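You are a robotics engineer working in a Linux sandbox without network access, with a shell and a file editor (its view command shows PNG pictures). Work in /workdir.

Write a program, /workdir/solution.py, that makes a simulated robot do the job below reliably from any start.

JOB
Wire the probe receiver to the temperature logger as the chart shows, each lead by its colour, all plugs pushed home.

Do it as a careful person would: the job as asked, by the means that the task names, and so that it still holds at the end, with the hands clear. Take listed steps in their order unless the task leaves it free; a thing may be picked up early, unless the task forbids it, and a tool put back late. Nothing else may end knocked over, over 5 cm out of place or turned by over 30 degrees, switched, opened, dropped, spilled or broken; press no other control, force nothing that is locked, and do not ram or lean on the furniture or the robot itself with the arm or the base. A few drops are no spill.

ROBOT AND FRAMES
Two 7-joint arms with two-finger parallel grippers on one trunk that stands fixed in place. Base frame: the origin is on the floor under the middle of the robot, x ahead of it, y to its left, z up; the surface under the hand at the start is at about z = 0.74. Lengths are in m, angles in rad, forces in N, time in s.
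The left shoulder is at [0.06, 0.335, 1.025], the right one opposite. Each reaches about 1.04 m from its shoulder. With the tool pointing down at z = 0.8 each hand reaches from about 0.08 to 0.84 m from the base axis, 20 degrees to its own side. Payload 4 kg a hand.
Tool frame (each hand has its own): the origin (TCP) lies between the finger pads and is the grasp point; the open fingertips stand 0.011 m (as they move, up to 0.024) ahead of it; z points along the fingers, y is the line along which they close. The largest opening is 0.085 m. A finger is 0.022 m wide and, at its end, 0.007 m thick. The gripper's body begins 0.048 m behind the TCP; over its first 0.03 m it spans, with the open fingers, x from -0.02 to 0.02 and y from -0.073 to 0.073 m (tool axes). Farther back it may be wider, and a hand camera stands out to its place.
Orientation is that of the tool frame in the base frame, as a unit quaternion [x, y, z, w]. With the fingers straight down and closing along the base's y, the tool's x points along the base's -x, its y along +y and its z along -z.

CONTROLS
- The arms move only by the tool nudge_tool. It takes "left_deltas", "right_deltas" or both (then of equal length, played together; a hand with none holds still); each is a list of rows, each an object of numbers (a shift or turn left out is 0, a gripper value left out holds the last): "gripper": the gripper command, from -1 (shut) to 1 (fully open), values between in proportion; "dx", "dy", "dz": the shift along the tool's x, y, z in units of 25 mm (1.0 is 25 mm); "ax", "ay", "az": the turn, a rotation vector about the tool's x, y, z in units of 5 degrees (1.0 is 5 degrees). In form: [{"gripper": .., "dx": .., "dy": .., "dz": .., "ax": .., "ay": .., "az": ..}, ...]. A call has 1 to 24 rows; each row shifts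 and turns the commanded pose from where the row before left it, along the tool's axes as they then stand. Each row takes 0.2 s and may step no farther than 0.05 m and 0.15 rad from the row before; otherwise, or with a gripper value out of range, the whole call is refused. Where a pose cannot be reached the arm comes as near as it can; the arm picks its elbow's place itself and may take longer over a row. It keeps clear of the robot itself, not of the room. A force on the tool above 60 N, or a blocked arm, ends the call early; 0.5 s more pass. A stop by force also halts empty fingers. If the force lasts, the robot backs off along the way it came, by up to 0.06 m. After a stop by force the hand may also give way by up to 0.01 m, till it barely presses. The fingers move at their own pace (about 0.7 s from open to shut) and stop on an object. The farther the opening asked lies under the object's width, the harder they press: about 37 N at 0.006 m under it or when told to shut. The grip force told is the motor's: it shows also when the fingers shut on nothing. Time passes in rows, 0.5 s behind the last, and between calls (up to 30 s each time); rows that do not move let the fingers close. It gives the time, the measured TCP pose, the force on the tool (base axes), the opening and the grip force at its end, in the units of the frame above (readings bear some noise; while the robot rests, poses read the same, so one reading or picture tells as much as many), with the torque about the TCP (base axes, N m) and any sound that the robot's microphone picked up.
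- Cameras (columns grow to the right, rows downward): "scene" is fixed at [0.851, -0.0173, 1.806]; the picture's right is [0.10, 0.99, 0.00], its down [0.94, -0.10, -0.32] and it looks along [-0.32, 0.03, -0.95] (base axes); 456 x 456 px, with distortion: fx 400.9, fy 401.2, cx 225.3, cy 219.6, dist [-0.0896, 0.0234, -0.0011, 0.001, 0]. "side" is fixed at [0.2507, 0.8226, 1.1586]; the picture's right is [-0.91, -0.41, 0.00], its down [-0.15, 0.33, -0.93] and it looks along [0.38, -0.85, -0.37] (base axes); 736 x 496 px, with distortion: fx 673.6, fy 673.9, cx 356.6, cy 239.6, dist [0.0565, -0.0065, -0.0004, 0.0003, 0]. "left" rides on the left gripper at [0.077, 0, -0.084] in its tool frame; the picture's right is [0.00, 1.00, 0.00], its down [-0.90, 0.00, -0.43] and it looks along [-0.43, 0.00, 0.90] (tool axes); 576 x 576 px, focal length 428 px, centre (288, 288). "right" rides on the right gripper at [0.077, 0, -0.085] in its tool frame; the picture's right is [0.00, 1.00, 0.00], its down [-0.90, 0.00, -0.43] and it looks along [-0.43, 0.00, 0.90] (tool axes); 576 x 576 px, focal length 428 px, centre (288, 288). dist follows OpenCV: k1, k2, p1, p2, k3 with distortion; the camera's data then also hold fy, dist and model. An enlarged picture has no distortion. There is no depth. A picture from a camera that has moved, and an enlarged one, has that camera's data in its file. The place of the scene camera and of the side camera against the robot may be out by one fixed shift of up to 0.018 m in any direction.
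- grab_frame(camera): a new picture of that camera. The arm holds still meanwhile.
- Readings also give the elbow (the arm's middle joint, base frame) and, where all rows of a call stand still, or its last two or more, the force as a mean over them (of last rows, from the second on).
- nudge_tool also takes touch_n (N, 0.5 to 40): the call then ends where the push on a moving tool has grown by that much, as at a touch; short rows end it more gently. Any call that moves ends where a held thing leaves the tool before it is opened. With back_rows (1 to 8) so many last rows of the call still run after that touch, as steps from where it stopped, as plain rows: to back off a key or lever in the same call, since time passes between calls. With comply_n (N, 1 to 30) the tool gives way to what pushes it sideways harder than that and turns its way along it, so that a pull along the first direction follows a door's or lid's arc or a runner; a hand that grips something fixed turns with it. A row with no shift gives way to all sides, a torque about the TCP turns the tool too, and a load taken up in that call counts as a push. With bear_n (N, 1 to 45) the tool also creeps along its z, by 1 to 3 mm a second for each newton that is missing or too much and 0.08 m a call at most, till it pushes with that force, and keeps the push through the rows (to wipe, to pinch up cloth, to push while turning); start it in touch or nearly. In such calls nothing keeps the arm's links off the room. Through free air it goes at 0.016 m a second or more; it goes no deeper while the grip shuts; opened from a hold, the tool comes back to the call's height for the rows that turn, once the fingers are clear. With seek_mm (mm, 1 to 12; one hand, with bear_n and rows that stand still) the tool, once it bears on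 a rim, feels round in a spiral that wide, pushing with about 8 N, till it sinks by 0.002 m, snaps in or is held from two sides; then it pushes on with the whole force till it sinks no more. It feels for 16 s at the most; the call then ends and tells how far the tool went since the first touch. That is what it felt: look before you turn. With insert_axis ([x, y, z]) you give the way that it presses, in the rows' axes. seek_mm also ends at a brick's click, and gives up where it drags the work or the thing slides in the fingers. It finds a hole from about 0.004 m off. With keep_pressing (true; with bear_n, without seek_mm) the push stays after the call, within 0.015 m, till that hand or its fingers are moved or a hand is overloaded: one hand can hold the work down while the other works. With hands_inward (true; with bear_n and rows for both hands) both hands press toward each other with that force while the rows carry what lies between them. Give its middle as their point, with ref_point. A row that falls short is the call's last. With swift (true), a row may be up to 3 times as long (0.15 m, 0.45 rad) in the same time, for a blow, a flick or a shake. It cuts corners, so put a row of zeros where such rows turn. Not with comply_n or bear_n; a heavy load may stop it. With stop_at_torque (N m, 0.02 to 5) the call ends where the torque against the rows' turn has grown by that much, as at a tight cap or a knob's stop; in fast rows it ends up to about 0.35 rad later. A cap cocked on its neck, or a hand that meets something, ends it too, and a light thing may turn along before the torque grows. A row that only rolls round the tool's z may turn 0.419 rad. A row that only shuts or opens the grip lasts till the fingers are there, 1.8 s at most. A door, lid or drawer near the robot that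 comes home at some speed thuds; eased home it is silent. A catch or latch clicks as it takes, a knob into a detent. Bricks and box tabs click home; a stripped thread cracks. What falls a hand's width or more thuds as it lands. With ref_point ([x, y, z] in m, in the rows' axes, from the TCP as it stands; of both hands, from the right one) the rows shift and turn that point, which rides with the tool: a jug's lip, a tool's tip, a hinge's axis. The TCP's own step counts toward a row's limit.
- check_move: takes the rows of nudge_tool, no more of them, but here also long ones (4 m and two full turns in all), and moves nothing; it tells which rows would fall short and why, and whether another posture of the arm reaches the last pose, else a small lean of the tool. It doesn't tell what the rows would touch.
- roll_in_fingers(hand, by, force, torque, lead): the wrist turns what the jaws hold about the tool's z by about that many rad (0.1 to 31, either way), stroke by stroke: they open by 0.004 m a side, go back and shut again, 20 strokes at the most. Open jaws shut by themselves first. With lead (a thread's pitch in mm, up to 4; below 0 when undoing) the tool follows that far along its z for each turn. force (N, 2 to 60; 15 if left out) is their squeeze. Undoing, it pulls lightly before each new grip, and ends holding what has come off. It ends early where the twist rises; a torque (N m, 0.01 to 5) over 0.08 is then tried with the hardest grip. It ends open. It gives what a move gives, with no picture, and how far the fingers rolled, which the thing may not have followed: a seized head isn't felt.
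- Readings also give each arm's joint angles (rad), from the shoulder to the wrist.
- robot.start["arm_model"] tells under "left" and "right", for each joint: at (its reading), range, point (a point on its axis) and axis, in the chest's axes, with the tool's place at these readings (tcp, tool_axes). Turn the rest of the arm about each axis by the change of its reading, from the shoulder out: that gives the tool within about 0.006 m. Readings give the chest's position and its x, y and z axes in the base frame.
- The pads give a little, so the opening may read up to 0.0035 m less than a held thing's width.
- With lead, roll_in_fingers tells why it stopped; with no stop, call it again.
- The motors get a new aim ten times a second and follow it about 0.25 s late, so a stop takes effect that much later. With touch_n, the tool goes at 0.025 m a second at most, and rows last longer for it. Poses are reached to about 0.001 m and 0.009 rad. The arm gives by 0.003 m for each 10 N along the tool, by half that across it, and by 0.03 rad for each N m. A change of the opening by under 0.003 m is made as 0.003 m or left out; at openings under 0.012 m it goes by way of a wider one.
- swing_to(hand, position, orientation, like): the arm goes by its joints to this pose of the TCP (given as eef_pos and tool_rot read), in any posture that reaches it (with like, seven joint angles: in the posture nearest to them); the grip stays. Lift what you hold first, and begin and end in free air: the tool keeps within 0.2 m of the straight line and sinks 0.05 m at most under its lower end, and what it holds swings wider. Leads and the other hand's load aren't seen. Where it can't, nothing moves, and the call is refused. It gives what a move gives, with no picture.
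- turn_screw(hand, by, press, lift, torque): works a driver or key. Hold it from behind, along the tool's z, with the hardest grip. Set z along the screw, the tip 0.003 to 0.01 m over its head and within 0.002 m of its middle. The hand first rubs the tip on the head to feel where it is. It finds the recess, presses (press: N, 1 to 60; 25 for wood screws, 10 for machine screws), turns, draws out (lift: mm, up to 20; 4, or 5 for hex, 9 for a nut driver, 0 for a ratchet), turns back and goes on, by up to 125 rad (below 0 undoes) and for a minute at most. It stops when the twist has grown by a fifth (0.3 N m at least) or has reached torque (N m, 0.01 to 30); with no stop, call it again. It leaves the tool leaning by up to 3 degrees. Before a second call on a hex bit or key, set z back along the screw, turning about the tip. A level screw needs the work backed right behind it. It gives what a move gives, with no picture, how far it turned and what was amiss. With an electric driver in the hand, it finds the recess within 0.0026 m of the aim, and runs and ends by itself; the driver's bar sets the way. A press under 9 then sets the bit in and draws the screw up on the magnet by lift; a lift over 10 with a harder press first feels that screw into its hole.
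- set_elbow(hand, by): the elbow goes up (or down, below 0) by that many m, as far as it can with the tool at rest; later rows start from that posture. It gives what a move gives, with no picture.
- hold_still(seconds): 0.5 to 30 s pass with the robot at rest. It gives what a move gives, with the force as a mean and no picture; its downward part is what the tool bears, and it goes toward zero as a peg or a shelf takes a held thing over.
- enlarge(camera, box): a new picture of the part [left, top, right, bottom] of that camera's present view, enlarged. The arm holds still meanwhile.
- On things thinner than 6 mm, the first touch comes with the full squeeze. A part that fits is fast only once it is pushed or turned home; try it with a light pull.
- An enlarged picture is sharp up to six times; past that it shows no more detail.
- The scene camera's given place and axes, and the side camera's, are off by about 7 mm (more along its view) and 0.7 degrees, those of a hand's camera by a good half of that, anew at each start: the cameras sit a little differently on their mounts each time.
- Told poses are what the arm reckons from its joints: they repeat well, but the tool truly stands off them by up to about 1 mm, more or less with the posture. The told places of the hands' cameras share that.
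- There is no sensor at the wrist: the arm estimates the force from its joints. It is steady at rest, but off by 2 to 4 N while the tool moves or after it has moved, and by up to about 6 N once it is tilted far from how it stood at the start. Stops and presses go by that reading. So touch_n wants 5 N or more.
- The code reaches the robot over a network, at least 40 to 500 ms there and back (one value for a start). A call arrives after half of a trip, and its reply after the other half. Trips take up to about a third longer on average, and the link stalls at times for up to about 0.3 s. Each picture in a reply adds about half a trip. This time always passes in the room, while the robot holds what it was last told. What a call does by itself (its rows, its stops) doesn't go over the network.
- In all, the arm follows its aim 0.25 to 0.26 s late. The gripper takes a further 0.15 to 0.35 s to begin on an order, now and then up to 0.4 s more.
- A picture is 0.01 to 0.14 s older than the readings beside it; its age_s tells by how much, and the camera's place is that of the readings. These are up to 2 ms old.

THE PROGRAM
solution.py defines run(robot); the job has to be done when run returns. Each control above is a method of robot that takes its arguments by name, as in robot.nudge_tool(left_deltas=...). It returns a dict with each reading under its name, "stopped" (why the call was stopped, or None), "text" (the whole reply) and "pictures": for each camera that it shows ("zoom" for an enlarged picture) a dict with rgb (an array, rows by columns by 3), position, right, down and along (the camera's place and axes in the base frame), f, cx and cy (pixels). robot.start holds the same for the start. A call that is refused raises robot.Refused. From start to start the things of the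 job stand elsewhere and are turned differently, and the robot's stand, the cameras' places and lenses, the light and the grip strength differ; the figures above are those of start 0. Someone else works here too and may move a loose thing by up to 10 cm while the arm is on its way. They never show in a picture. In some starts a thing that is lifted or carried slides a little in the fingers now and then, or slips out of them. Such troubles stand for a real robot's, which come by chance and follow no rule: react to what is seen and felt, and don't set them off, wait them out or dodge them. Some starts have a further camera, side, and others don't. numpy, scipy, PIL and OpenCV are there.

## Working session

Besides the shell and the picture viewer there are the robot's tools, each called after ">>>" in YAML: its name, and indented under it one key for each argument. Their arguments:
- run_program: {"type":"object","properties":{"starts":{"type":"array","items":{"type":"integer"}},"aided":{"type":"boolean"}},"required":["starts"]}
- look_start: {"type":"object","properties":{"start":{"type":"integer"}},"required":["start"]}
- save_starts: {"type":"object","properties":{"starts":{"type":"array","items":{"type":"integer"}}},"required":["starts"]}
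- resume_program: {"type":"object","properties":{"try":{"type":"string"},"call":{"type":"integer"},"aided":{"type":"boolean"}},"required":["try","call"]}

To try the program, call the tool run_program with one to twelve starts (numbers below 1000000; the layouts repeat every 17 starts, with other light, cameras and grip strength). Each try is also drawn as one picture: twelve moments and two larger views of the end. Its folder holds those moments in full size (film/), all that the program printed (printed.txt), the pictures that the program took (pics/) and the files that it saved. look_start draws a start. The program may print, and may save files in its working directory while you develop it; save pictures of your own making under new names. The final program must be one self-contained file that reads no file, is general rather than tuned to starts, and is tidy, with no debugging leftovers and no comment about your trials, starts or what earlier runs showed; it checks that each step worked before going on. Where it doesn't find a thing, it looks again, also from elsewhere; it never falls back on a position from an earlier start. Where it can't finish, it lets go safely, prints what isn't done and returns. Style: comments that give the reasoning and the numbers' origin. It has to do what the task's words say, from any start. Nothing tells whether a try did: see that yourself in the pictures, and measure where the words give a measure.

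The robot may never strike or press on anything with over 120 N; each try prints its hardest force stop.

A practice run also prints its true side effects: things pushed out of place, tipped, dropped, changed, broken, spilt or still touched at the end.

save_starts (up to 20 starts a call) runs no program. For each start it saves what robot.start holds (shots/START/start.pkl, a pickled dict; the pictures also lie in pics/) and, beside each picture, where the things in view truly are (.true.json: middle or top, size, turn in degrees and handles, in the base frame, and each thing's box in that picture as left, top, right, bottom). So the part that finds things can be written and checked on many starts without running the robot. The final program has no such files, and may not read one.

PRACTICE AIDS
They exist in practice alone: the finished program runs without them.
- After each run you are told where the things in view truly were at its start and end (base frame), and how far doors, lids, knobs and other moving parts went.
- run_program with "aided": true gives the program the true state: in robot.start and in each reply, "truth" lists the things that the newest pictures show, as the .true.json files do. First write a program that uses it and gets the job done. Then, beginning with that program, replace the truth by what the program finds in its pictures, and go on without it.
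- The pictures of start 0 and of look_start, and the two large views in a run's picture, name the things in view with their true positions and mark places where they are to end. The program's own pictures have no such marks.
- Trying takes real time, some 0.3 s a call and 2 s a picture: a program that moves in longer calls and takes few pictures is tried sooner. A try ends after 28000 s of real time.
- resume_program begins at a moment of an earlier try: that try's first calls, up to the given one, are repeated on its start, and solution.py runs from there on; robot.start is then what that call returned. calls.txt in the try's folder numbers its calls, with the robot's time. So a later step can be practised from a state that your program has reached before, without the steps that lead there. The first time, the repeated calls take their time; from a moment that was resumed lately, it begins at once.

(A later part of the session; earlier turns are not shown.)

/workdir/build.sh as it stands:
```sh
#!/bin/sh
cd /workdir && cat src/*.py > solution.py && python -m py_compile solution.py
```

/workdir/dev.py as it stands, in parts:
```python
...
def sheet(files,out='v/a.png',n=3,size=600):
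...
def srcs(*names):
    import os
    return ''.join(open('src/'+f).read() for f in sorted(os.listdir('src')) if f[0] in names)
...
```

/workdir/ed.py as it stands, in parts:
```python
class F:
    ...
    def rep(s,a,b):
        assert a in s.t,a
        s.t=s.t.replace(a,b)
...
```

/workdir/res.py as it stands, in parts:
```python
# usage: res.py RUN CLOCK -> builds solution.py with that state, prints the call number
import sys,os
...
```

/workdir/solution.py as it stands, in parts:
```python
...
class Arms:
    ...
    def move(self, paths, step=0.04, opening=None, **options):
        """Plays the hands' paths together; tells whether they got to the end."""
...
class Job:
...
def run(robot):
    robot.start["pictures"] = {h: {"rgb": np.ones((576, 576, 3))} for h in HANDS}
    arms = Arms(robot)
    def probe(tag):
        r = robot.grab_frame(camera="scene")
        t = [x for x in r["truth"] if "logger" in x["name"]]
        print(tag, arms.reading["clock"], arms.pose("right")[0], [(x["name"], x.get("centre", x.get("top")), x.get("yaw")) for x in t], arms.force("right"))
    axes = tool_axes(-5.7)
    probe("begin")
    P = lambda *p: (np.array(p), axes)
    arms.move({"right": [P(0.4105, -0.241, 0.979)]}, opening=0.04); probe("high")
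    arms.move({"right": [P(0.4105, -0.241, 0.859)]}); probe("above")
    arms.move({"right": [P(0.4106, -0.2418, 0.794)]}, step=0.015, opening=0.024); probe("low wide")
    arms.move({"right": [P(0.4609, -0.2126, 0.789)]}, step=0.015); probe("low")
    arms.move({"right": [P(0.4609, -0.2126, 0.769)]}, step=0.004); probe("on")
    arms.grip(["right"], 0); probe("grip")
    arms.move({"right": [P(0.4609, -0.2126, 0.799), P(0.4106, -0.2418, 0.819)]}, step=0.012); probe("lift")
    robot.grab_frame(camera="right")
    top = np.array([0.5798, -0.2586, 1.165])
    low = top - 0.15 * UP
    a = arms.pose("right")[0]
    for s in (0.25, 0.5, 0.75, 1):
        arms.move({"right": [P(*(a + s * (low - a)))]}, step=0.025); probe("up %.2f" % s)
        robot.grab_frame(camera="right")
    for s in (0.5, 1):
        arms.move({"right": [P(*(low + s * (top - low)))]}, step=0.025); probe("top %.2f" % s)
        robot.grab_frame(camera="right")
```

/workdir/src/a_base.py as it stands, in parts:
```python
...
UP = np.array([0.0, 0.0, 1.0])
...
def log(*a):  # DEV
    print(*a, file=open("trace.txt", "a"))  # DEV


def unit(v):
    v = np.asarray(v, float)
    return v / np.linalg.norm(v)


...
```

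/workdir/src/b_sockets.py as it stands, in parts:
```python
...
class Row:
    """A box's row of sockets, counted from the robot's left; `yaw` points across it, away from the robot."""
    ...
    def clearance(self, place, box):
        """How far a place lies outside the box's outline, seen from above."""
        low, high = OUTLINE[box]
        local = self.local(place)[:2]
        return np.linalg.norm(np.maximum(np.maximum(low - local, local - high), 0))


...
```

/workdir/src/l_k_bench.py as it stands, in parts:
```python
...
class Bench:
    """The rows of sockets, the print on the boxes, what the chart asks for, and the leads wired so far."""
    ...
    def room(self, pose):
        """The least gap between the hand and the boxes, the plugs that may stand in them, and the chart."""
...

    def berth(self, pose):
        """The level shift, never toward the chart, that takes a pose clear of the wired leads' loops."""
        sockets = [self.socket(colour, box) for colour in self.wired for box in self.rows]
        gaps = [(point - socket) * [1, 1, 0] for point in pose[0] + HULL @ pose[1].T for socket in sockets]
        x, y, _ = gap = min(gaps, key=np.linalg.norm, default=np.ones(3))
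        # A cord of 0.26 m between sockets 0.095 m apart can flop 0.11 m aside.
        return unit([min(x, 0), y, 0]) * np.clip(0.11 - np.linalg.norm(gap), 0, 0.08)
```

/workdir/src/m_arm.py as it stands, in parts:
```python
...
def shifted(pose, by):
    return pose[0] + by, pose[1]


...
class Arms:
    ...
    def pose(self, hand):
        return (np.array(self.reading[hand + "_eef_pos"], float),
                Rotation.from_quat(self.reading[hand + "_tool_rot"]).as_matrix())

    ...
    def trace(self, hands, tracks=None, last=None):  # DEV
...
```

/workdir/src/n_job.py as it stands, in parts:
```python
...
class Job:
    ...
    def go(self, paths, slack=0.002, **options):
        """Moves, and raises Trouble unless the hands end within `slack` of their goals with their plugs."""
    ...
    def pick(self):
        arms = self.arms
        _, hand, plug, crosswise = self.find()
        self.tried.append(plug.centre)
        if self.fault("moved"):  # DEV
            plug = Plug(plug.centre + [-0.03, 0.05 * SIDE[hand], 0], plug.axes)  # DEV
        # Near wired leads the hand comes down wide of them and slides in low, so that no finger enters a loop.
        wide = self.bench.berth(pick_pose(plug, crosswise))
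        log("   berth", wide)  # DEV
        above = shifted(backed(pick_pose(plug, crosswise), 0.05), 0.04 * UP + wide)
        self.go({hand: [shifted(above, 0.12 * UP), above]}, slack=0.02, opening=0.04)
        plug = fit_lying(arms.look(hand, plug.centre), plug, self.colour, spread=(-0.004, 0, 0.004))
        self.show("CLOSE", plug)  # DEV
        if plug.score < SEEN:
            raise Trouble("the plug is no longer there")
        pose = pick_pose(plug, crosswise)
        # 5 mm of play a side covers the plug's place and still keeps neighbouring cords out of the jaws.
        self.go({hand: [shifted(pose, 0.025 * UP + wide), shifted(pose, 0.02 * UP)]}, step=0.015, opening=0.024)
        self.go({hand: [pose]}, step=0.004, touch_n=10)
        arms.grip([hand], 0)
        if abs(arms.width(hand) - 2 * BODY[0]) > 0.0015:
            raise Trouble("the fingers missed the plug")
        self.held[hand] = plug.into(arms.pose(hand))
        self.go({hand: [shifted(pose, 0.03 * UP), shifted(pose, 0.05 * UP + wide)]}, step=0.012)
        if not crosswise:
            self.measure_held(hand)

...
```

View /workdir/v/a.png

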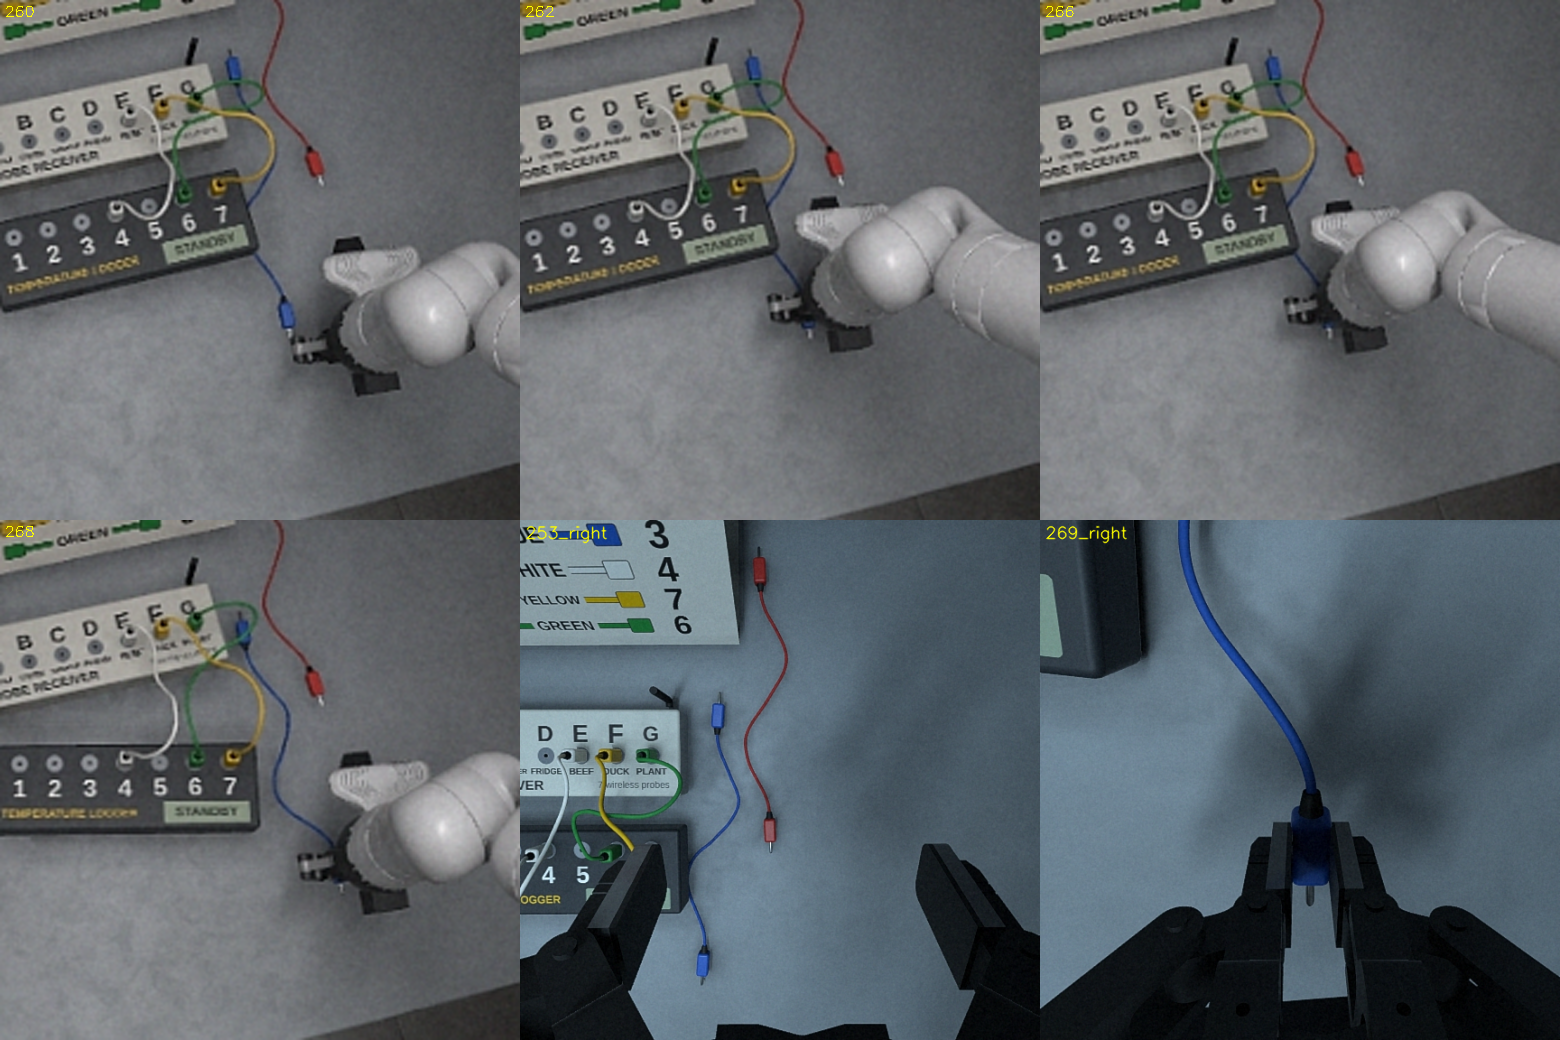

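```bash
cd /workdir; python - <<'EOF'
s=open('solution.py').read()
i=s.index('    arms.move({"right": [P(0.4609, -0.2126, 0.799), P(0.4106')
s=s[:i]+'''    for z in (0.799, 0.83, 0.87, 0.92):
        arms.move({"right": [P(0.4609, -0.2126, z)]}, step=0.012); probe("z %.2f" % z)
        robot.grab_frame(camera="right")
    arms.move({"right": [P(0.58, -0.2586, 1.015), P(0.58, -0.2586, 1.165)]}, step=0.025); probe("top")
'''
open('solution.py','w').write(s)
EOF
python -m py_compile solution.py
```

```text
(no output)
```

>>> resume_program:
  try: "028_start12221"
  call: 212
  aided: true

```text
start 12221: the program ran to its end; ended at 481 s after 27 calls; force stops 0; side effects: blue lead b is still touched; picture: runs/031_start12221/film.png
truly, at the start (base frame, m): red lead middle [0.772, -0.289, 0.742]; red plug middle [0.923, -0.284, 0.747], turned -88.0 degrees; red plug middle [0.62, -0.294, 0.747], turned -88.0 degrees; orange lead middle [0.635, 0.141, 0.742]; orange plug middle [0.786, 0.148, 0.747], turned -87.0 degrees; orange plug middle [0.483, 0.134, 0.747], turned -87.0 degrees; purple lead middle [0.814, 0.23, 0.742]; purple plug middle [0.964, 0.211, 0.747], turned -97.0 degrees; purple plug middle [0.663, 0.25, 0.747], turned -98.0 degrees; blue lead middle [0.609, -0.224, 0.742]; blue plug middle [0.76, -0.235, 0.747], turned -94.0 degrees; blue plug middle [0.458, -0.212, 0.747], turned -95.0 degrees; white lead middle [0.584, 0.391, 0.742]; white plug middle [0.724, 0.448, 0.747], turned -68.0 degrees; white plug middle [0.443, 0.335, 0.747], turned -68.0 degrees; yellow lead middle [0.663, 0.216, 0.742]
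truly, at the end (base frame, m): red lead middle [0.772, -0.289, 0.742]; red plug middle [0.923, -0.284, 0.747], turned -88.0 degrees; red plug middle [0.62, -0.294, 0.747], turned -88.0 degrees; orange lead middle [0.635, 0.141, 0.742]; orange plug middle [0.786, 0.148, 0.747], turned -87.0 degrees; orange plug middle [0.483, 0.134, 0.747], turned -87.0 degrees; purple lead middle [0.736, 0.202, 0.742]; purple plug middle [0.891, 0.217, 0.747], turned -78.0 degrees; purple plug middle [0.583, 0.2, 0.747], turned -89.0 degrees; blue lead middle [0.639, -0.25, 1.012]; blue plug middle [0.669, -0.244, 0.852], turned -69.0 degrees; blue plug middle [0.578, -0.259, 1.141], turned -96.0 degrees; white lead middle [0.618, -0.087, 0.86]; white plug middle [0.711, -0.091, 0.793], turned -1.0 degrees; white plug middle [0.584, -0.05, 0.793], turned 170.0 degrees; yellow lead middle [0.622, -0.164, 0.868]
begin 451.5 [ 0.6679 -0.3102  1.0825] [] [-1.9  0.  -2.5]
high 454.6 [ 0.4099 -0.2425  0.978 ] [] [1.  0.1 0.4]
above 456.6 [ 0.4104 -0.2407  0.8586] [] [-1.4 -0.5  0.4]
low wide 459.0 [ 0.4109 -0.2423  0.7943] [] [-0.5 -0.7  0. ]
low 461.2 [ 0.4606 -0.2118  0.789 ] [] [-0.3 -1.  -0.4]
on 463.8 [ 0.4608 -0.2132  0.7694] [] [-1.   0.2 -0.7]
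grip 465.7 [ 0.461  -0.2131  0.7698] [] [-1.   0.4 -0.7]
z 0.80 467.7 [ 0.4618 -0.212   0.798 ] [] [ 2.1  1.6 -4.5]
z 0.83 470.2 [ 0.4597 -0.212   0.8278] [] [ 1.7  2.7 -7.9]
z 0.87 472.9 [ 0.4607 -0.2136  0.8722] [] [ 0.8  1.1 -3.4]
z 0.92 475.6 [ 0.4604 -0.2125  0.9207] [] [-0.4  0.  -1.6]
top 480.3 [ 0.5807 -0.2594  1.1642] [] [-1.9  0.8 -1. ]
```

```bash
cd /workdir; python -c "
from dev import *
import glob
fs=sorted(glob.glob('runs/031_start12221/pics/*_right.png'))[-4:]
sc=sorted(glob.glob('runs/031_start12221/pics/*_scene.png'))[-5:-1]
ims=[]
for f in sc:
    im=cv2.imread(f)[130:350,200:420]; im=cv2.resize(im,(400,400),interpolation=cv2.INTER_CUBIC); ims.append(im)
sheet(fs+ims,n=4,size=400)
"
```

```text
(no output)
```

View /workdir/v/a.png

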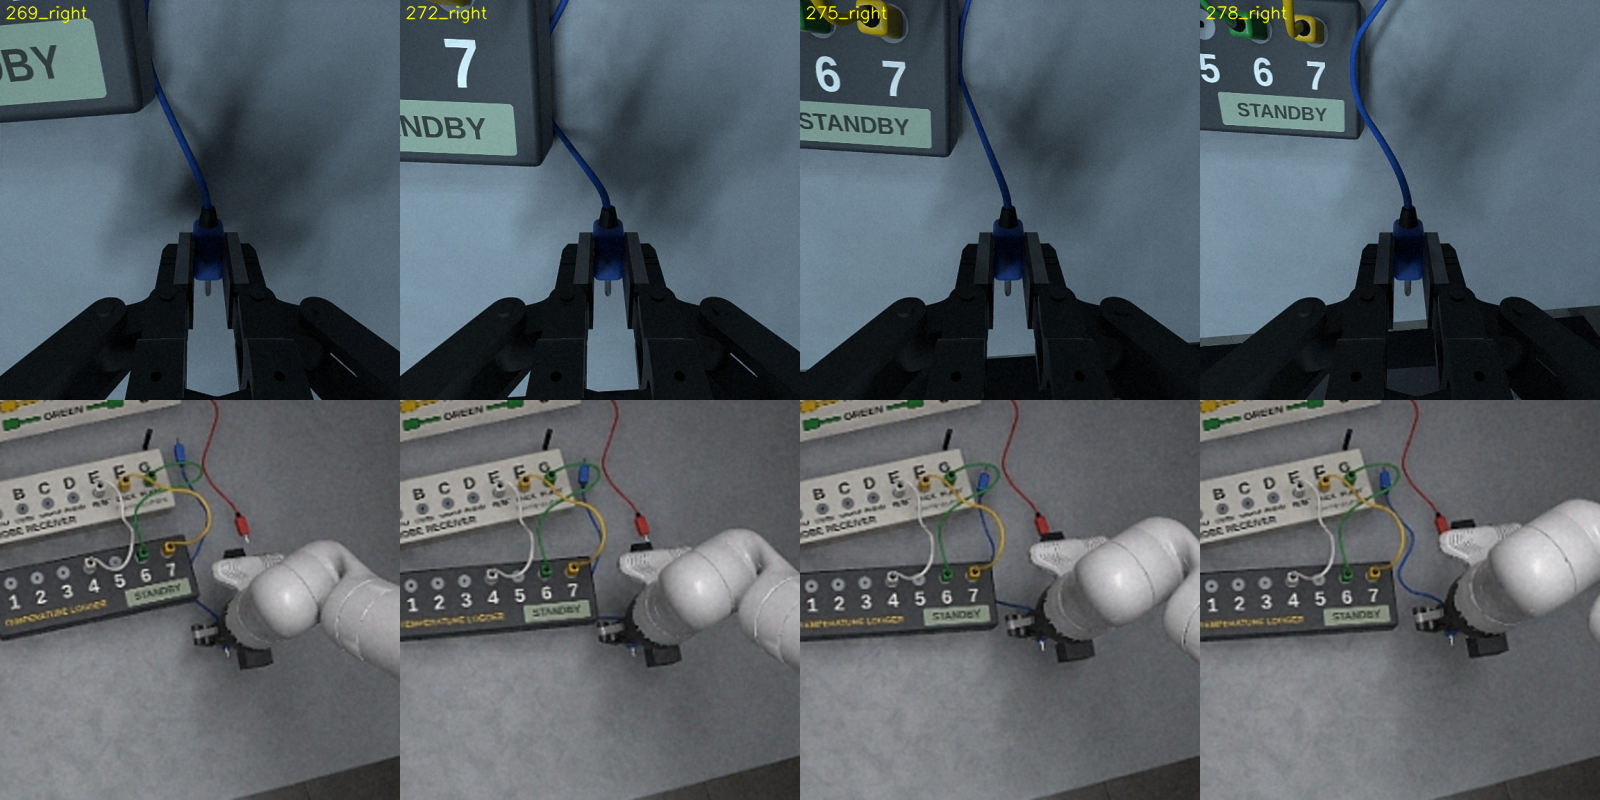

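```bash
cd /workdir; python - <<'EOF'
s=open('solution.py').read()
i=s.index('    for z in (0.799, 0.83, 0.87, 0.92):')
s=s[:i]+'''    for p in ((0.4609, -0.2126, 0.779), (0.47, -0.245, 0.785), (0.485, -0.28, 0.79), (0.485, -0.28, 0.83)):
        arms.move({"right": [P(*p)]}, step=0.012); probe("z %s" % (p,))
        robot.grab_frame(camera="right")
    arms.move({"right": [P(0.58, -0.2586, 1.015), P(0.58, -0.2586, 1.165)]}, step=0.025); probe("top")
'''
open('solution.py','w').write(s)
EOF
python -m py_compile solution.py
```

```text
(no output)
```

>>> resume_program:
  try: "028_start12221"
  call: 212
  aided: true

```text
start 12221: the program ran to its end; ended at 481 s after 27 calls; force stops 0; side effects: blue lead b is still touched; picture: runs/032_start12221/film.png
truly, at the start (base frame, m): red lead middle [0.772, -0.289, 0.742]; red plug middle [0.923, -0.284, 0.747], turned -88.0 degrees; red plug middle [0.62, -0.294, 0.747], turned -88.0 degrees; orange lead middle [0.635, 0.141, 0.742]; orange plug middle [0.786, 0.148, 0.747], turned -87.0 degrees; orange plug middle [0.483, 0.134, 0.747], turned -87.0 degrees; purple lead middle [0.814, 0.23, 0.742]; purple plug middle [0.964, 0.211, 0.747], turned -97.0 degrees; purple plug middle [0.663, 0.25, 0.747], turned -98.0 degrees; blue lead middle [0.609, -0.224, 0.742]; blue plug middle [0.76, -0.235, 0.747], turned -94.0 degrees; blue plug middle [0.458, -0.212, 0.747], turned -95.0 degrees; white lead middle [0.584, 0.391, 0.742]; white plug middle [0.724, 0.448, 0.747], turned -68.0 degrees; white plug middle [0.443, 0.335, 0.747], turned -68.0 degrees; yellow lead middle [0.663, 0.216, 0.742]
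truly, at the end (base frame, m): red lead middle [0.772, -0.289, 0.742]; red plug middle [0.923, -0.284, 0.747], turned -88.0 degrees; red plug middle [0.62, -0.294, 0.747], turned -88.0 degrees; orange lead middle [0.635, 0.141, 0.742]; orange plug middle [0.786, 0.148, 0.747], turned -87.0 degrees; orange plug middle [0.483, 0.134, 0.747], turned -87.0 degrees; purple lead middle [0.736, 0.202, 0.742]; purple plug middle [0.891, 0.217, 0.747], turned -78.0 degrees; purple plug middle [0.583, 0.2, 0.747], turned -89.0 degrees; blue lead middle [0.645, -0.245, 1.019]; blue plug middle [0.671, -0.241, 0.86], turned -74.0 degrees; blue plug middle [0.577, -0.258, 1.142], turned -95.0 degrees; white lead middle [0.623, -0.09, 0.861]; white plug middle [0.711, -0.091, 0.793], turned 0.0 degrees; white plug middle [0.599, -0.054, 0.793], turned 176.0 degrees; yellow lead middle [0.635, -0.171, 0.871]
begin 451.5 [ 0.6679 -0.3102  1.0825] [] [-1.9  0.  -2.5]
high 454.6 [ 0.4103 -0.2423  0.9784] [] [1.1 0.  0.6]
above 456.6 [ 0.4098 -0.2408  0.8587] [] [-1.6 -0.5  0.3]
low wide 459.0 [ 0.4109 -0.2411  0.7932] [] [-0.5 -1.   0.5]
low 461.2 [ 0.4609 -0.2131  0.7896] [] [-0.3 -0.9 -0.5]
on 463.7 [ 0.4607 -0.2126  0.7693] [] [-0.8 -0.4 -0.4]
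grip 465.7 [ 0.4609 -0.2126  0.7698] [] [-0.7 -0.7 -0.2]
z (0.4609, -0.2126, 0.779) 467.3 [ 0.461  -0.2121  0.7791] [] [ 1.3  1.6 -1.9]
z (0.47, -0.245, 0.785) 469.7 [ 0.4715 -0.242   0.7849] [] [ 3.4  6.4 -3.6]
z (0.485, -0.28, 0.79) 472.4 [ 0.4832 -0.2831  0.7902] [] [-0.3 -1.  -1.4]
z (0.485, -0.28, 0.83) 475.1 [ 0.4842 -0.28    0.8299] [] [-0.5  0.3  0.6]
top 480.2 [ 0.5803 -0.258   1.1647] [] [-1.6  0.9  0. ]
```

```bash
cd /workdir; cat > t22.py <<'EOF'
import re,glob
from dev import *
exec(srcs('a','b','d','e','l'))
out=[]
for r in sorted(glob.glob('runs/028_*'))+sorted(glob.glob('runs/026_*')):
    t=open(r+'/trace.txt').read()
    rows=eval(re.search(r'ROWS (.*) MOUNT',t).group(1))
    b=Bench({k:Row(*v[0],v[1]) for k,v in zip(('receiver','logger'),rows)},None,None)
    L=[]
    for m in re.finditer(r'CLOSE (\w+) \[(.*?)\] \[(.*?)\]',t):
        c,a=(np.array(m.group(i).split(),float) for i in (2,3))
        L.append((m.group(1)[:3],int(1000*min(b.clearance(c-k*a) for k in np.arange(0,0.26,0.02)))))
    print(r[5:],L)
EOF
python t22.py
```

```text
028_start1111 [('gre', 186), ('yel', 134), ('whi', 248), ('blu', 49), ('pur', 134), ('ora', 64), ('red', 71)]
028_start11110 [('gre', 164), ('yel', 143), ('whi', 257), ('blu', 35), ('pur', 155), ('ora', 12), ('red', 41)]
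028_start12221 [('gre', 114), ('yel', 105), ('whi', 268), ('blu', 26), ('pur', 108), ('ora', 46), ('red', 94)]
028_start13332 [('gre', 220), ('yel', 129), ('whi', 241), ('blu', 87), ('pur', 173), ('ora', 68), ('red', 157)]
028_start2222 [('gre', 212), ('yel', 118), ('whi', 283), ('blu', 106), ('pur', 188), ('ora', 70), ('red', 57)]
028_start3333 [('gre', 78), ('yel', 123), ('whi', 276), ('blu', 99), ('pur', 187), ('ora', 110), ('red', 150)]
028_start4444 [('gre', 176), ('yel', 113), ('whi', 221), ('blu', 114), ('pur', 203), ('ora', 107), ('red', 131)]
028_start5555 [('gre', 170), ('yel', 39), ('whi', 166), ('blu', 41), ('pur', 127), ('ora', 40), ('red', 159)]
028_start6666 [('gre', 144), ('yel', 106), ('whi', 249), ('blu', 61), ('pur', 180), ('ora', 74), ('red', 35)]
028_start7777 [('gre', 201), ('yel', 181), ('whi', 279), ('blu', 42), ('pur', 121), ('ora', 97), ('red', 150)]
028_start8888 [('gre', 118), ('yel', 164), ('whi', 278), ('blu', 43), ('pur', 221), ('ora', 99), ('red', 122)]
028_start9999 [('gre', 153), ('yel', 166), ('whi', 246), ('blu', 24), ('pur', 193), ('ora', 7), ('red', 133)]
026_start1 [('gre', 78), ('yel', 124), ('yel', 460), ('yel', 460), ('yel', 376), ('yel', 388), ('yel', 455), ('yel', 396), ('yel', 676), ('yel', 605), ('yel', 605), ('yel', 313), ('yel', 390), ('yel', 385), ('yel', 464), ('yel', 293), ('yel', 252), ('yel', 679), ('whi', 277), ('whi', 271), ('blu', 99), ('blu', 74), ('blu', 72), ('pur', 232), ('pur', 188), ('ora', 114)]
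026_start106 [('gre', 219), ('gre', 68), ('yel', 128), ('whi', 239), ('whi', 456), ('whi', 62), ('whi', 291), ('whi', 99), ('whi', 132), ('whi', 63), ('whi', 321), ('whi', 457), ('whi', 432), ('whi', 609), ('whi', 130), ('whi', 651), ('whi', 725), ('whi', 162), ('whi', 320), ('whi', 60), ('whi', 292), ('whi', 105), ('blu', 86), ('pur', 171)]
026_start12 [('gre', 214), ('yel', 118), ('yel', 0), ('yel', 107), ('yel', 91), ('yel', 97), ('yel', 98), ('whi', 283), ('blu', 107), ('blu', 11), ('blu', 465), ('blu', 13), ('blu', 462), ('blu', 461), ('blu', 12), ('blu', 463), ('blu', 464), ('blu', 13), ('blu', 460), ('blu', 476)]
026_start15 [('gre', 114), ('yel', 105), ('whi', 268), ('blu', 26), ('blu', 0), ('blu', 162), ('blu', 113), ('pur', 107), ('ora', 46), ('red', 94), ('red', 397), ('red', 397), ('red', 397), ('red', 344), ('red', 400), ('red', 370), ('red', 399), ('red', 384), ('red', 655), ('red', 346), ('red', 363), ('red', 657), ('red', 399)]
026_start2 [('gre', 145), ('gre', 614), ('gre', 622), ('gre', 624), ('gre', 21), ('gre', 22), ('gre', 21), ('gre', 618), ('yel', 106), ('yel', 125), ('yel', 90), ('whi', 249), ('whi', 111), ('whi', 87), ('whi', 87)]
026_start3 [('gre', 153), ('yel', 166), ('whi', 247), ('whi', 462), ('whi', 309), ('whi', 333), ('whi', 500), ('whi', 430), ('whi', 427), ('whi', 466), ('whi', 400), ('whi', 80), ('whi', 309), ('whi', 40), ('whi', 80), ('whi', 463), ('whi', 128), ('whi', 226), ('whi', 677), ('blu', 26), ('pur', 202)]
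026_start5 [('gre', 166), ('yel', 106), ('whi', 213), ('whi', 0), ('whi', 406), ('whi', 1), ('whi', 43), ('whi', 0), ('whi', 422), ('whi', 442), ('whi', 0), ('whi', 300), ('whi', 434), ('whi', 292), ('whi', 85), ('whi', 0), ('whi', 0), ('whi', 0), ('whi', 21), ('whi', 0), ('whi', 26), ('blu', 8), ('blu', 32), ('pur', 224)]
026_start7 [('gre', 226), ('gre', 174), ('yel', 115), ('yel', 118), ('yel', 125), ('yel', 0), ('whi', 223), ('whi', 105), ('blu', 114)]
```

```bash
cd /workdir; cp -r src src_old028; cat ed.py; python - <<'EOF'
from ed import F
with F('l_k_bench.py') as f:
    f.rep('''    def berth(self, pose):''','''    def way_out(self, plug):
        """The level shift across a lead that frees its cord where it may lie caught under the edge of a box.

        Pulled along that edge or upward, the cord would drag the box with it.
        """
        # The cord runs 0.26 m back from the plug and wanders up to 0.05 m aside.
        if min(self.clearance(plug.centre - back * plug.axis) for back in np.arange(0, 0.27, 0.02)) > 0.05:
            return np.zeros(3)
        # A step toward the cord makes it an arc round the catch, so that the cord is not drawn taut.
        across = unit(np.cross(UP, plug.axis))
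        return 0.065 * np.sign(across @ (plug.centre - self.middle)) * across + 0.02 * np.cross(UP, across)

    def berth(self, pose):''')
with F('n_job.py') as f:
    f.rep('''        self.go({hand: [shifted(pose, 0.03 * UP), shifted(pose, 0.05 * UP + wide)]}, step=0.012)
''','''        free = shifted(pose, self.bench.way_out(plug))
        if self.bench.room(free) < 0.005:
            free = pose
        log("   way out", free[0] - pose[0])  # DEV
        # From 0.016 m up the fingers pass over other plugs.
        path = [shifted(pose, 0.016 * UP), shifted(free, 0.03 * UP), shifted(free, 0.05 * UP + self.bench.berth(free))]
        self.go({hand: path}, slack=0.02, step=0.012)
''')
EOF
./build.sh
```

```text
class F:
    def __init__(s,name): s.p='src/'+name; s.t=open(s.p).read()
    def sub(s,a,b,new):
        i=s.t.index(a);j=s.t.index(b,i);s.t=s.t[:i]+new+s.t[j:]
    def rep(s,a,b):
        assert a in s.t,a
        s.t=s.t.replace(a,b)
    def __enter__(s): return s
    def __exit__(s,e,*a):
        if e is None: open(s.p,'w').write(s.t)
```

>>> run_program:
  starts: [32,20,28,30]

```text
start 32: the program ran to its end; ended at 1672 s after 1030 calls; force stops 0; side effects: logger was pushed out of place; probe box was pushed out of place; picture: runs/033_start32/film.png
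truly, at the start (base frame, m): red lead middle [0.772, -0.289, 0.742]; red plug middle [0.923, -0.284, 0.747], turned -88.0 degrees; red plug middle [0.62, -0.294, 0.747], turned -88.0 degrees; orange lead middle [0.635, 0.141, 0.742]; orange plug middle [0.786, 0.148, 0.747], turned -87.0 degrees; orange plug middle [0.483, 0.134, 0.747], turned -87.0 degrees; purple lead middle [0.814, 0.23, 0.742]; purple plug middle [0.964, 0.211, 0.747], turned -97.0 degrees; purple plug middle [0.663, 0.25, 0.747], turned -98.0 degrees; blue lead middle [0.609, -0.224, 0.742]; blue plug middle [0.76, -0.235, 0.747], turned -94.0 degrees; blue plug middle [0.458, -0.212, 0.747], turned -95.0 degrees; white lead middle [0.584, 0.391, 0.742]; white plug middle [0.724, 0.448, 0.747], turned -68.0 degrees; white plug middle [0.443, 0.335, 0.747], turned -68.0 degrees; yellow lead middle [0.663, 0.216, 0.742]
truly, at the end (base frame, m): red lead middle [0.74, 0.03, 0.76]; red plug middle [0.795, 0.132, 0.752], turned -62.0 degrees; red plug middle [0.609, 0.015, 0.747], turned -161.0 degrees; orange lead middle [0.659, -0.011, 0.758]; orange plug middle [0.553, 0.045, 0.747], turned -180.0 degrees; orange plug middle [0.724, 0.058, 0.747], turned -1.0 degrees; purple lead middle [0.714, 0.472, 0.773]; purple plug middle [0.752, 0.476, 0.747], turned -56.0 degrees; purple plug middle [0.702, 0.346, 0.802], turned -10.0 degrees; blue lead middle [0.559, 0.281, 0.839]; blue plug middle [0.67, 0.327, 0.809], turned -12.0 degrees; blue plug middle [0.473, 0.226, 0.765], turned -56.0 degrees; white lead middle [0.668, -0.149, 0.753]; white plug middle [0.782, -0.109, 0.747], turned -48.0 degrees; white plug middle [0.582, -0.074, 0.747], turned -156.0 degrees; yellow lead middle [0.507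, -0.174, 0.754]
Not done: the blue plug is not seen home in the receiver.
Not done: the blue plug is not seen home in the logger.
Not done: the green plug is not seen home in the receiver.
Not done: the green plug is not seen home in the logger.
Not done: the orange plug is not seen home in the receiver.
Not done: the orange plug is not seen home in the logger.
Not done: the purple plug is not seen home in the receiver.
Not done: the purple plug is not seen home in the logger.
Not done: the red plug is not seen home in the receiver.
Not done: the red plug is not seen home in the logger.
Not done: the white plug is not seen home in the receiver.
Not done: the white plug is not seen home in the logger.
Not done: the yellow plug is not seen home in the receiver.
Not done: the yellow plug is not seen home in the logger.

start 20: the program ran to its end; ended at 1149 s after 582 calls; force stops 0; side effects: none; picture: runs/033_start20/film.png
truly, at the start (base frame, m): red lead middle [0.721, -0.292, 0.743]; red plug middle [0.872, -0.288, 0.747], turned -90.0 degrees; red plug middle [0.57, -0.296, 0.747], turned -89.0 degrees; orange lead middle [0.633, 0.155, 0.743]; orange plug middle [0.78, 0.173, 0.747], turned -78.0 degrees; orange plug middle [0.484, 0.112, 0.747], turned -78.0 degrees; purple lead middle [0.778, 0.349, 0.742]; purple plug middle [0.926, 0.392, 0.747], turned -77.0 degrees; purple plug middle [0.631, 0.323, 0.747], turned -77.0 degrees; blue lead middle [0.596, -0.2, 0.742]; blue plug middle [0.746, -0.223, 0.747], turned -99.0 degrees; blue plug middle [0.446, -0.176, 0.747], turned -99.0 degrees; white lead middle [0.654, 0.377, 0.742]; white plug middle [0.805, 0.389, 0.747], turned -86.0 degrees; white plug middle [0.503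, 0.365, 0.747], turned -86.0 degrees; yellow lead middle [0.591, 0.3, 0.742]
truly, at the end (base frame, m): red lead middle [0.703, 0.226, 0.838]; red plug middle [0.632, 0.211, 0.793], turned 92.0 degrees; red plug middle [0.696, 0.276, 0.793], turned 92.0 degrees; orange lead middle [0.68, 0.252, 0.81]; orange plug middle [0.631, 0.249, 0.794], turned -96.0 degrees; orange plug middle [0.698, 0.238, 0.793], turned 23.0 degrees; purple lead middle [0.67, 0.113, 0.862]; purple plug middle [0.699, 0.2, 0.793], turned 1.0 degrees; purple plug middle [0.636, 0.097, 0.793], turned -89.0 degrees; blue lead middle [0.663, 0.128, 0.832]; blue plug middle [0.633, 0.173, 0.793], turned 82.0 degrees; blue plug middle [0.7, 0.162, 0.793], turned 1.0 degrees; white lead middle [0.638, 0.104, 0.861]; white plug middle [0.702, 0.124, 0.793], turned 1.0 degrees; white plug middle [0.634, 0.135, 0.793], turned 178.0 degrees; yellow lead middle [0.656, 0.017, 0.863]
All leads are wired as the chart shows.

start 28: the program ran to its end; ended at 927 s after 516 calls; force stops 0; side effects: none; picture: runs/033_start28/film.png
truly, at the start (base frame, m): red lead middle [0.63, -0.228, 0.742]; red plug middle [0.781, -0.227, 0.747], turned -89.0 degrees; red plug middle [0.478, -0.229, 0.747], turned -89.0 degrees; orange lead middle [0.579, 0.31, 0.742]; orange plug middle [0.727, 0.28, 0.747], turned -102.0 degrees; orange plug middle [0.431, 0.34, 0.747], turned -102.0 degrees; purple lead middle [0.735, 0.368, 0.742]; purple plug middle [0.886, 0.38, 0.747], turned -85.0 degrees; purple plug middle [0.584, 0.355, 0.747], turned -85.0 degrees; blue lead middle [0.577, -0.166, 0.742]; blue plug middle [0.728, -0.155, 0.747], turned -86.0 degrees; blue plug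 middle [0.426, -0.178, 0.747], turned -86.0 degrees; white lead middle [0.669, 0.423, 0.742]; white plug middle [0.82, 0.404, 0.747], turned -97.0 degrees; white plug middle [0.519, 0.441, 0.747], turned -97.0 degrees; yellow lead middle [0.77, 0.27, 0.742]
truly, at the end (base frame, m): red lead middle [0.643, 0.124, 0.864]; red plug middle [0.559, 0.113, 0.793], turned 94.0 degrees; red plug middle [0.671, 0.151, 0.793], turned -179.0 degrees; orange lead middle [0.595, 0.088, 0.839]; orange plug middle [0.672, 0.113, 0.793], turned 0.0 degrees; orange plug middle [0.557, 0.151, 0.793], turned -176.0 degrees; purple lead middle [0.605, 0.009, 0.864]; purple plug middle [0.672, 0.075, 0.793], turned 1.0 degrees; purple plug middle [0.567, -0.001, 0.793], turned -176.0 degrees; blue lead middle [0.644, 0.028, 0.839]; blue plug middle [0.673, 0.037, 0.793], turned -1.0 degrees; blue plug middle [0.562, 0.075, 0.793], turned -88.0 degrees; white lead middle [0.586, 0.006, 0.863]; white plug middle [0.674, -0.001, 0.793], turned -2.0 degrees; white plug middle [0.564, 0.037, 0.793], turned -178.0 degrees; yellow lead middle [0.631, -0.043, 0.857]
All leads are wired as the chart shows.

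start 30: the program ran to its end; ended at 980 s after 509 calls; force stops 0; side effects: none; picture: runs/033_start30/film.png
truly, at the start (base frame, m): red lead middle [0.53, -0.39, 0.742]; red plug middle [0.684, -0.403, 0.747], turned -91.0 degrees; red plug middle [0.381, -0.4, 0.747], turned -91.0 degrees; orange lead middle [0.584, 0.12, 0.742]; orange plug middle [0.724, 0.158, 0.747], turned -78.0 degrees; orange plug middle [0.443, 0.09, 0.747], turned -87.0 degrees; purple lead middle [0.695, 0.25, 0.743]; purple plug middle [0.846, 0.228, 0.747], turned -98.0 degrees; purple plug middle [0.545, 0.272, 0.747], turned -98.0 degrees; blue lead middle [0.581, -0.28, 0.742]; blue plug middle [0.728, -0.316, 0.747], turned -104.0 degrees; blue plug middle [0.434, -0.244, 0.747], turned -104.0 degrees; white lead middle [0.605, 0.247, 0.743]; white plug middle [0.757, 0.23, 0.747], turned -93.0 degrees; white plug middle [0.454, 0.265, 0.747], turned -96.0 degrees; yellow lead middle [0.559, 0.108, 0.743]
truly, at the end (base frame, m): red lead middle [0.647, -0.022, 0.85]; red plug middle [0.577, 0.003, 0.793], turned 92.0 degrees; red plug middle [0.669, 0.015, 0.793], turned 88.0 degrees; orange lead middle [0.605, -0.039, 0.832]; orange plug middle [0.668, -0.022, 0.793], turned -2.0 degrees; orange plug middle [0.577, 0.041, 0.793], turned 180.0 degrees; purple lead middle [0.599, -0.116, 0.861]; purple plug middle [0.666, -0.06, 0.793], turned -3.0 degrees; purple plug middle [0.577, -0.111, 0.793], turned 180.0 degrees; blue lead middle [0.617, -0.106, 0.853]; blue plug middle [0.577, -0.035, 0.793], turned -89.0 degrees; blue plug middle [0.665, -0.098, 0.793], turned -93.0 degrees; white lead middle [0.582, -0.118, 0.861]; white plug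 middle [0.664, -0.136, 0.793], turned -6.0 degrees; white plug middle [0.577, -0.073, 0.793], turned 177.0 degrees; yellow lead middle [0.639, -0.16, 0.854]
All leads are wired as the chart shows.
```

```bash
cd /workdir; ./fs.sh 033_start32 | cut -c1-600; grep -n "ROWS\|TRACK\|TROUBLE\|=====\|way out" runs/033_start32/trace.txt | cut -c1-170 | head -50
```

```text
## 033_start32 1671.7 | Not done: the blue plug is not seen home in the receiver. Not done: the blue plug is not seen home in the logger. Not done: the green plug is not seen home in t
 green@47 Pts(seat_plugs:stop@144)(regroup:stop@149)
 yellow@149 P(stop@151)P(stop@170)(regroup:stop@174)(regroup:stop@178)P(stop@179)(regroup:stop@183)(regroup:stop@186)P(stop@188)(regroup:stop@196)(regroup:stop@199)P(stop@201)*(regroup:stop@206)
 white@213 Pts
 blue@372 P(reach@422)Ptpts
 purple@652 P*ts
 orange@814 P*(stop@837)P(stop@866)P(stop@895)Ptpts
 red@1127 Ptpts
 yellow@1321 Ptpt(notfree@1418)ts(slid@1471)pts*
23:ROWS [([0.711343285418266, -0.05319623461208822, 0.7809988550866068], -0.293530987988682), ([0.6079810545080097, -0.05064849456983725, 0.7817144893312707], 0.050871607
25:===== green 47.5
32:TRACK receiver match 0.62 moved 1.0
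33:TRACK logger match 0.50 moved 1.0
43:   way out [0. 0. 0.]
117:TROUBLE 144.5 seat_plugs a move was stopped
123:TROUBLE 149.3 regroup a move was stopped
124:===== yellow 149.3
130:TROUBLE 151.8 pick a move was stopped
148:TROUBLE 170.3 pick a move was stopped
154:TROUBLE 174.8 regroup a move was stopped
160:TROUBLE 178.1 regroup a move was stopped
166:TROUBLE 179.7 pick a move was stopped
172:TROUBLE 183.9 regroup a move was stopped
178:TROUBLE 186.8 regroup a move was stopped
184:TROUBLE 188.4 pick a move was stopped
190:TROUBLE 196.7 regroup a move was stopped
196:TROUBLE 199.7 regroup a move was stopped
202:TROUBLE 201.2 pick a move was stopped
208:TROUBLE 206.8 regroup a move was stopped
216:===== white 213.4
223:TRACK receiver match 0.21 moved 64.0
226:TRACK receiver match 0.27 moved 99.2
227:TRACK logger match 0.17 moved 164.6
240:   way out [0. 0. 0.]
283:TRACK receiver match 0.27 moved 94.2
284:TRACK logger match 0.16 moved 151.4
369:===== blue 372.9
377:TRACK receiver match 0.17 moved 106.5
380:TRACK receiver match 0.22 moved 137.5
381:TRACK logger match 0.16 moved 176.0
424:TROUBLE 422.3 pick a pose is out of reach
437:TRACK receiver match 0.19 moved 102.1
440:TRACK receiver match 0.23 moved 137.1
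441:TRACK logger match 0.17 moved 134.2
488:   way out [0. 0. 0.]
556:TRACK receiver match 0.20 moved 144.3
557:TRACK logger match 0.16 moved 77.2
642:===== purple 652.6
651:TRACK receiver match 0.16 moved 110.1
654:TRACK receiver match 0.20 moved 144.4
655:TRACK logger match 0.17 moved 138.5
666:   way out [0. 0. 0.]
707:TRACK receiver match 0.23 moved 152.7
708:TRACK logger match 0.15 moved 70.6
793:===== orange 814.9
800:TRACK receiver match 0.18 moved 114.1
803:TRACK receiver match 0.18 moved 128.9
804:TRACK logger match 0.18 moved 140.6
815:TROUBLE 837.3 pick a move was stopped
```

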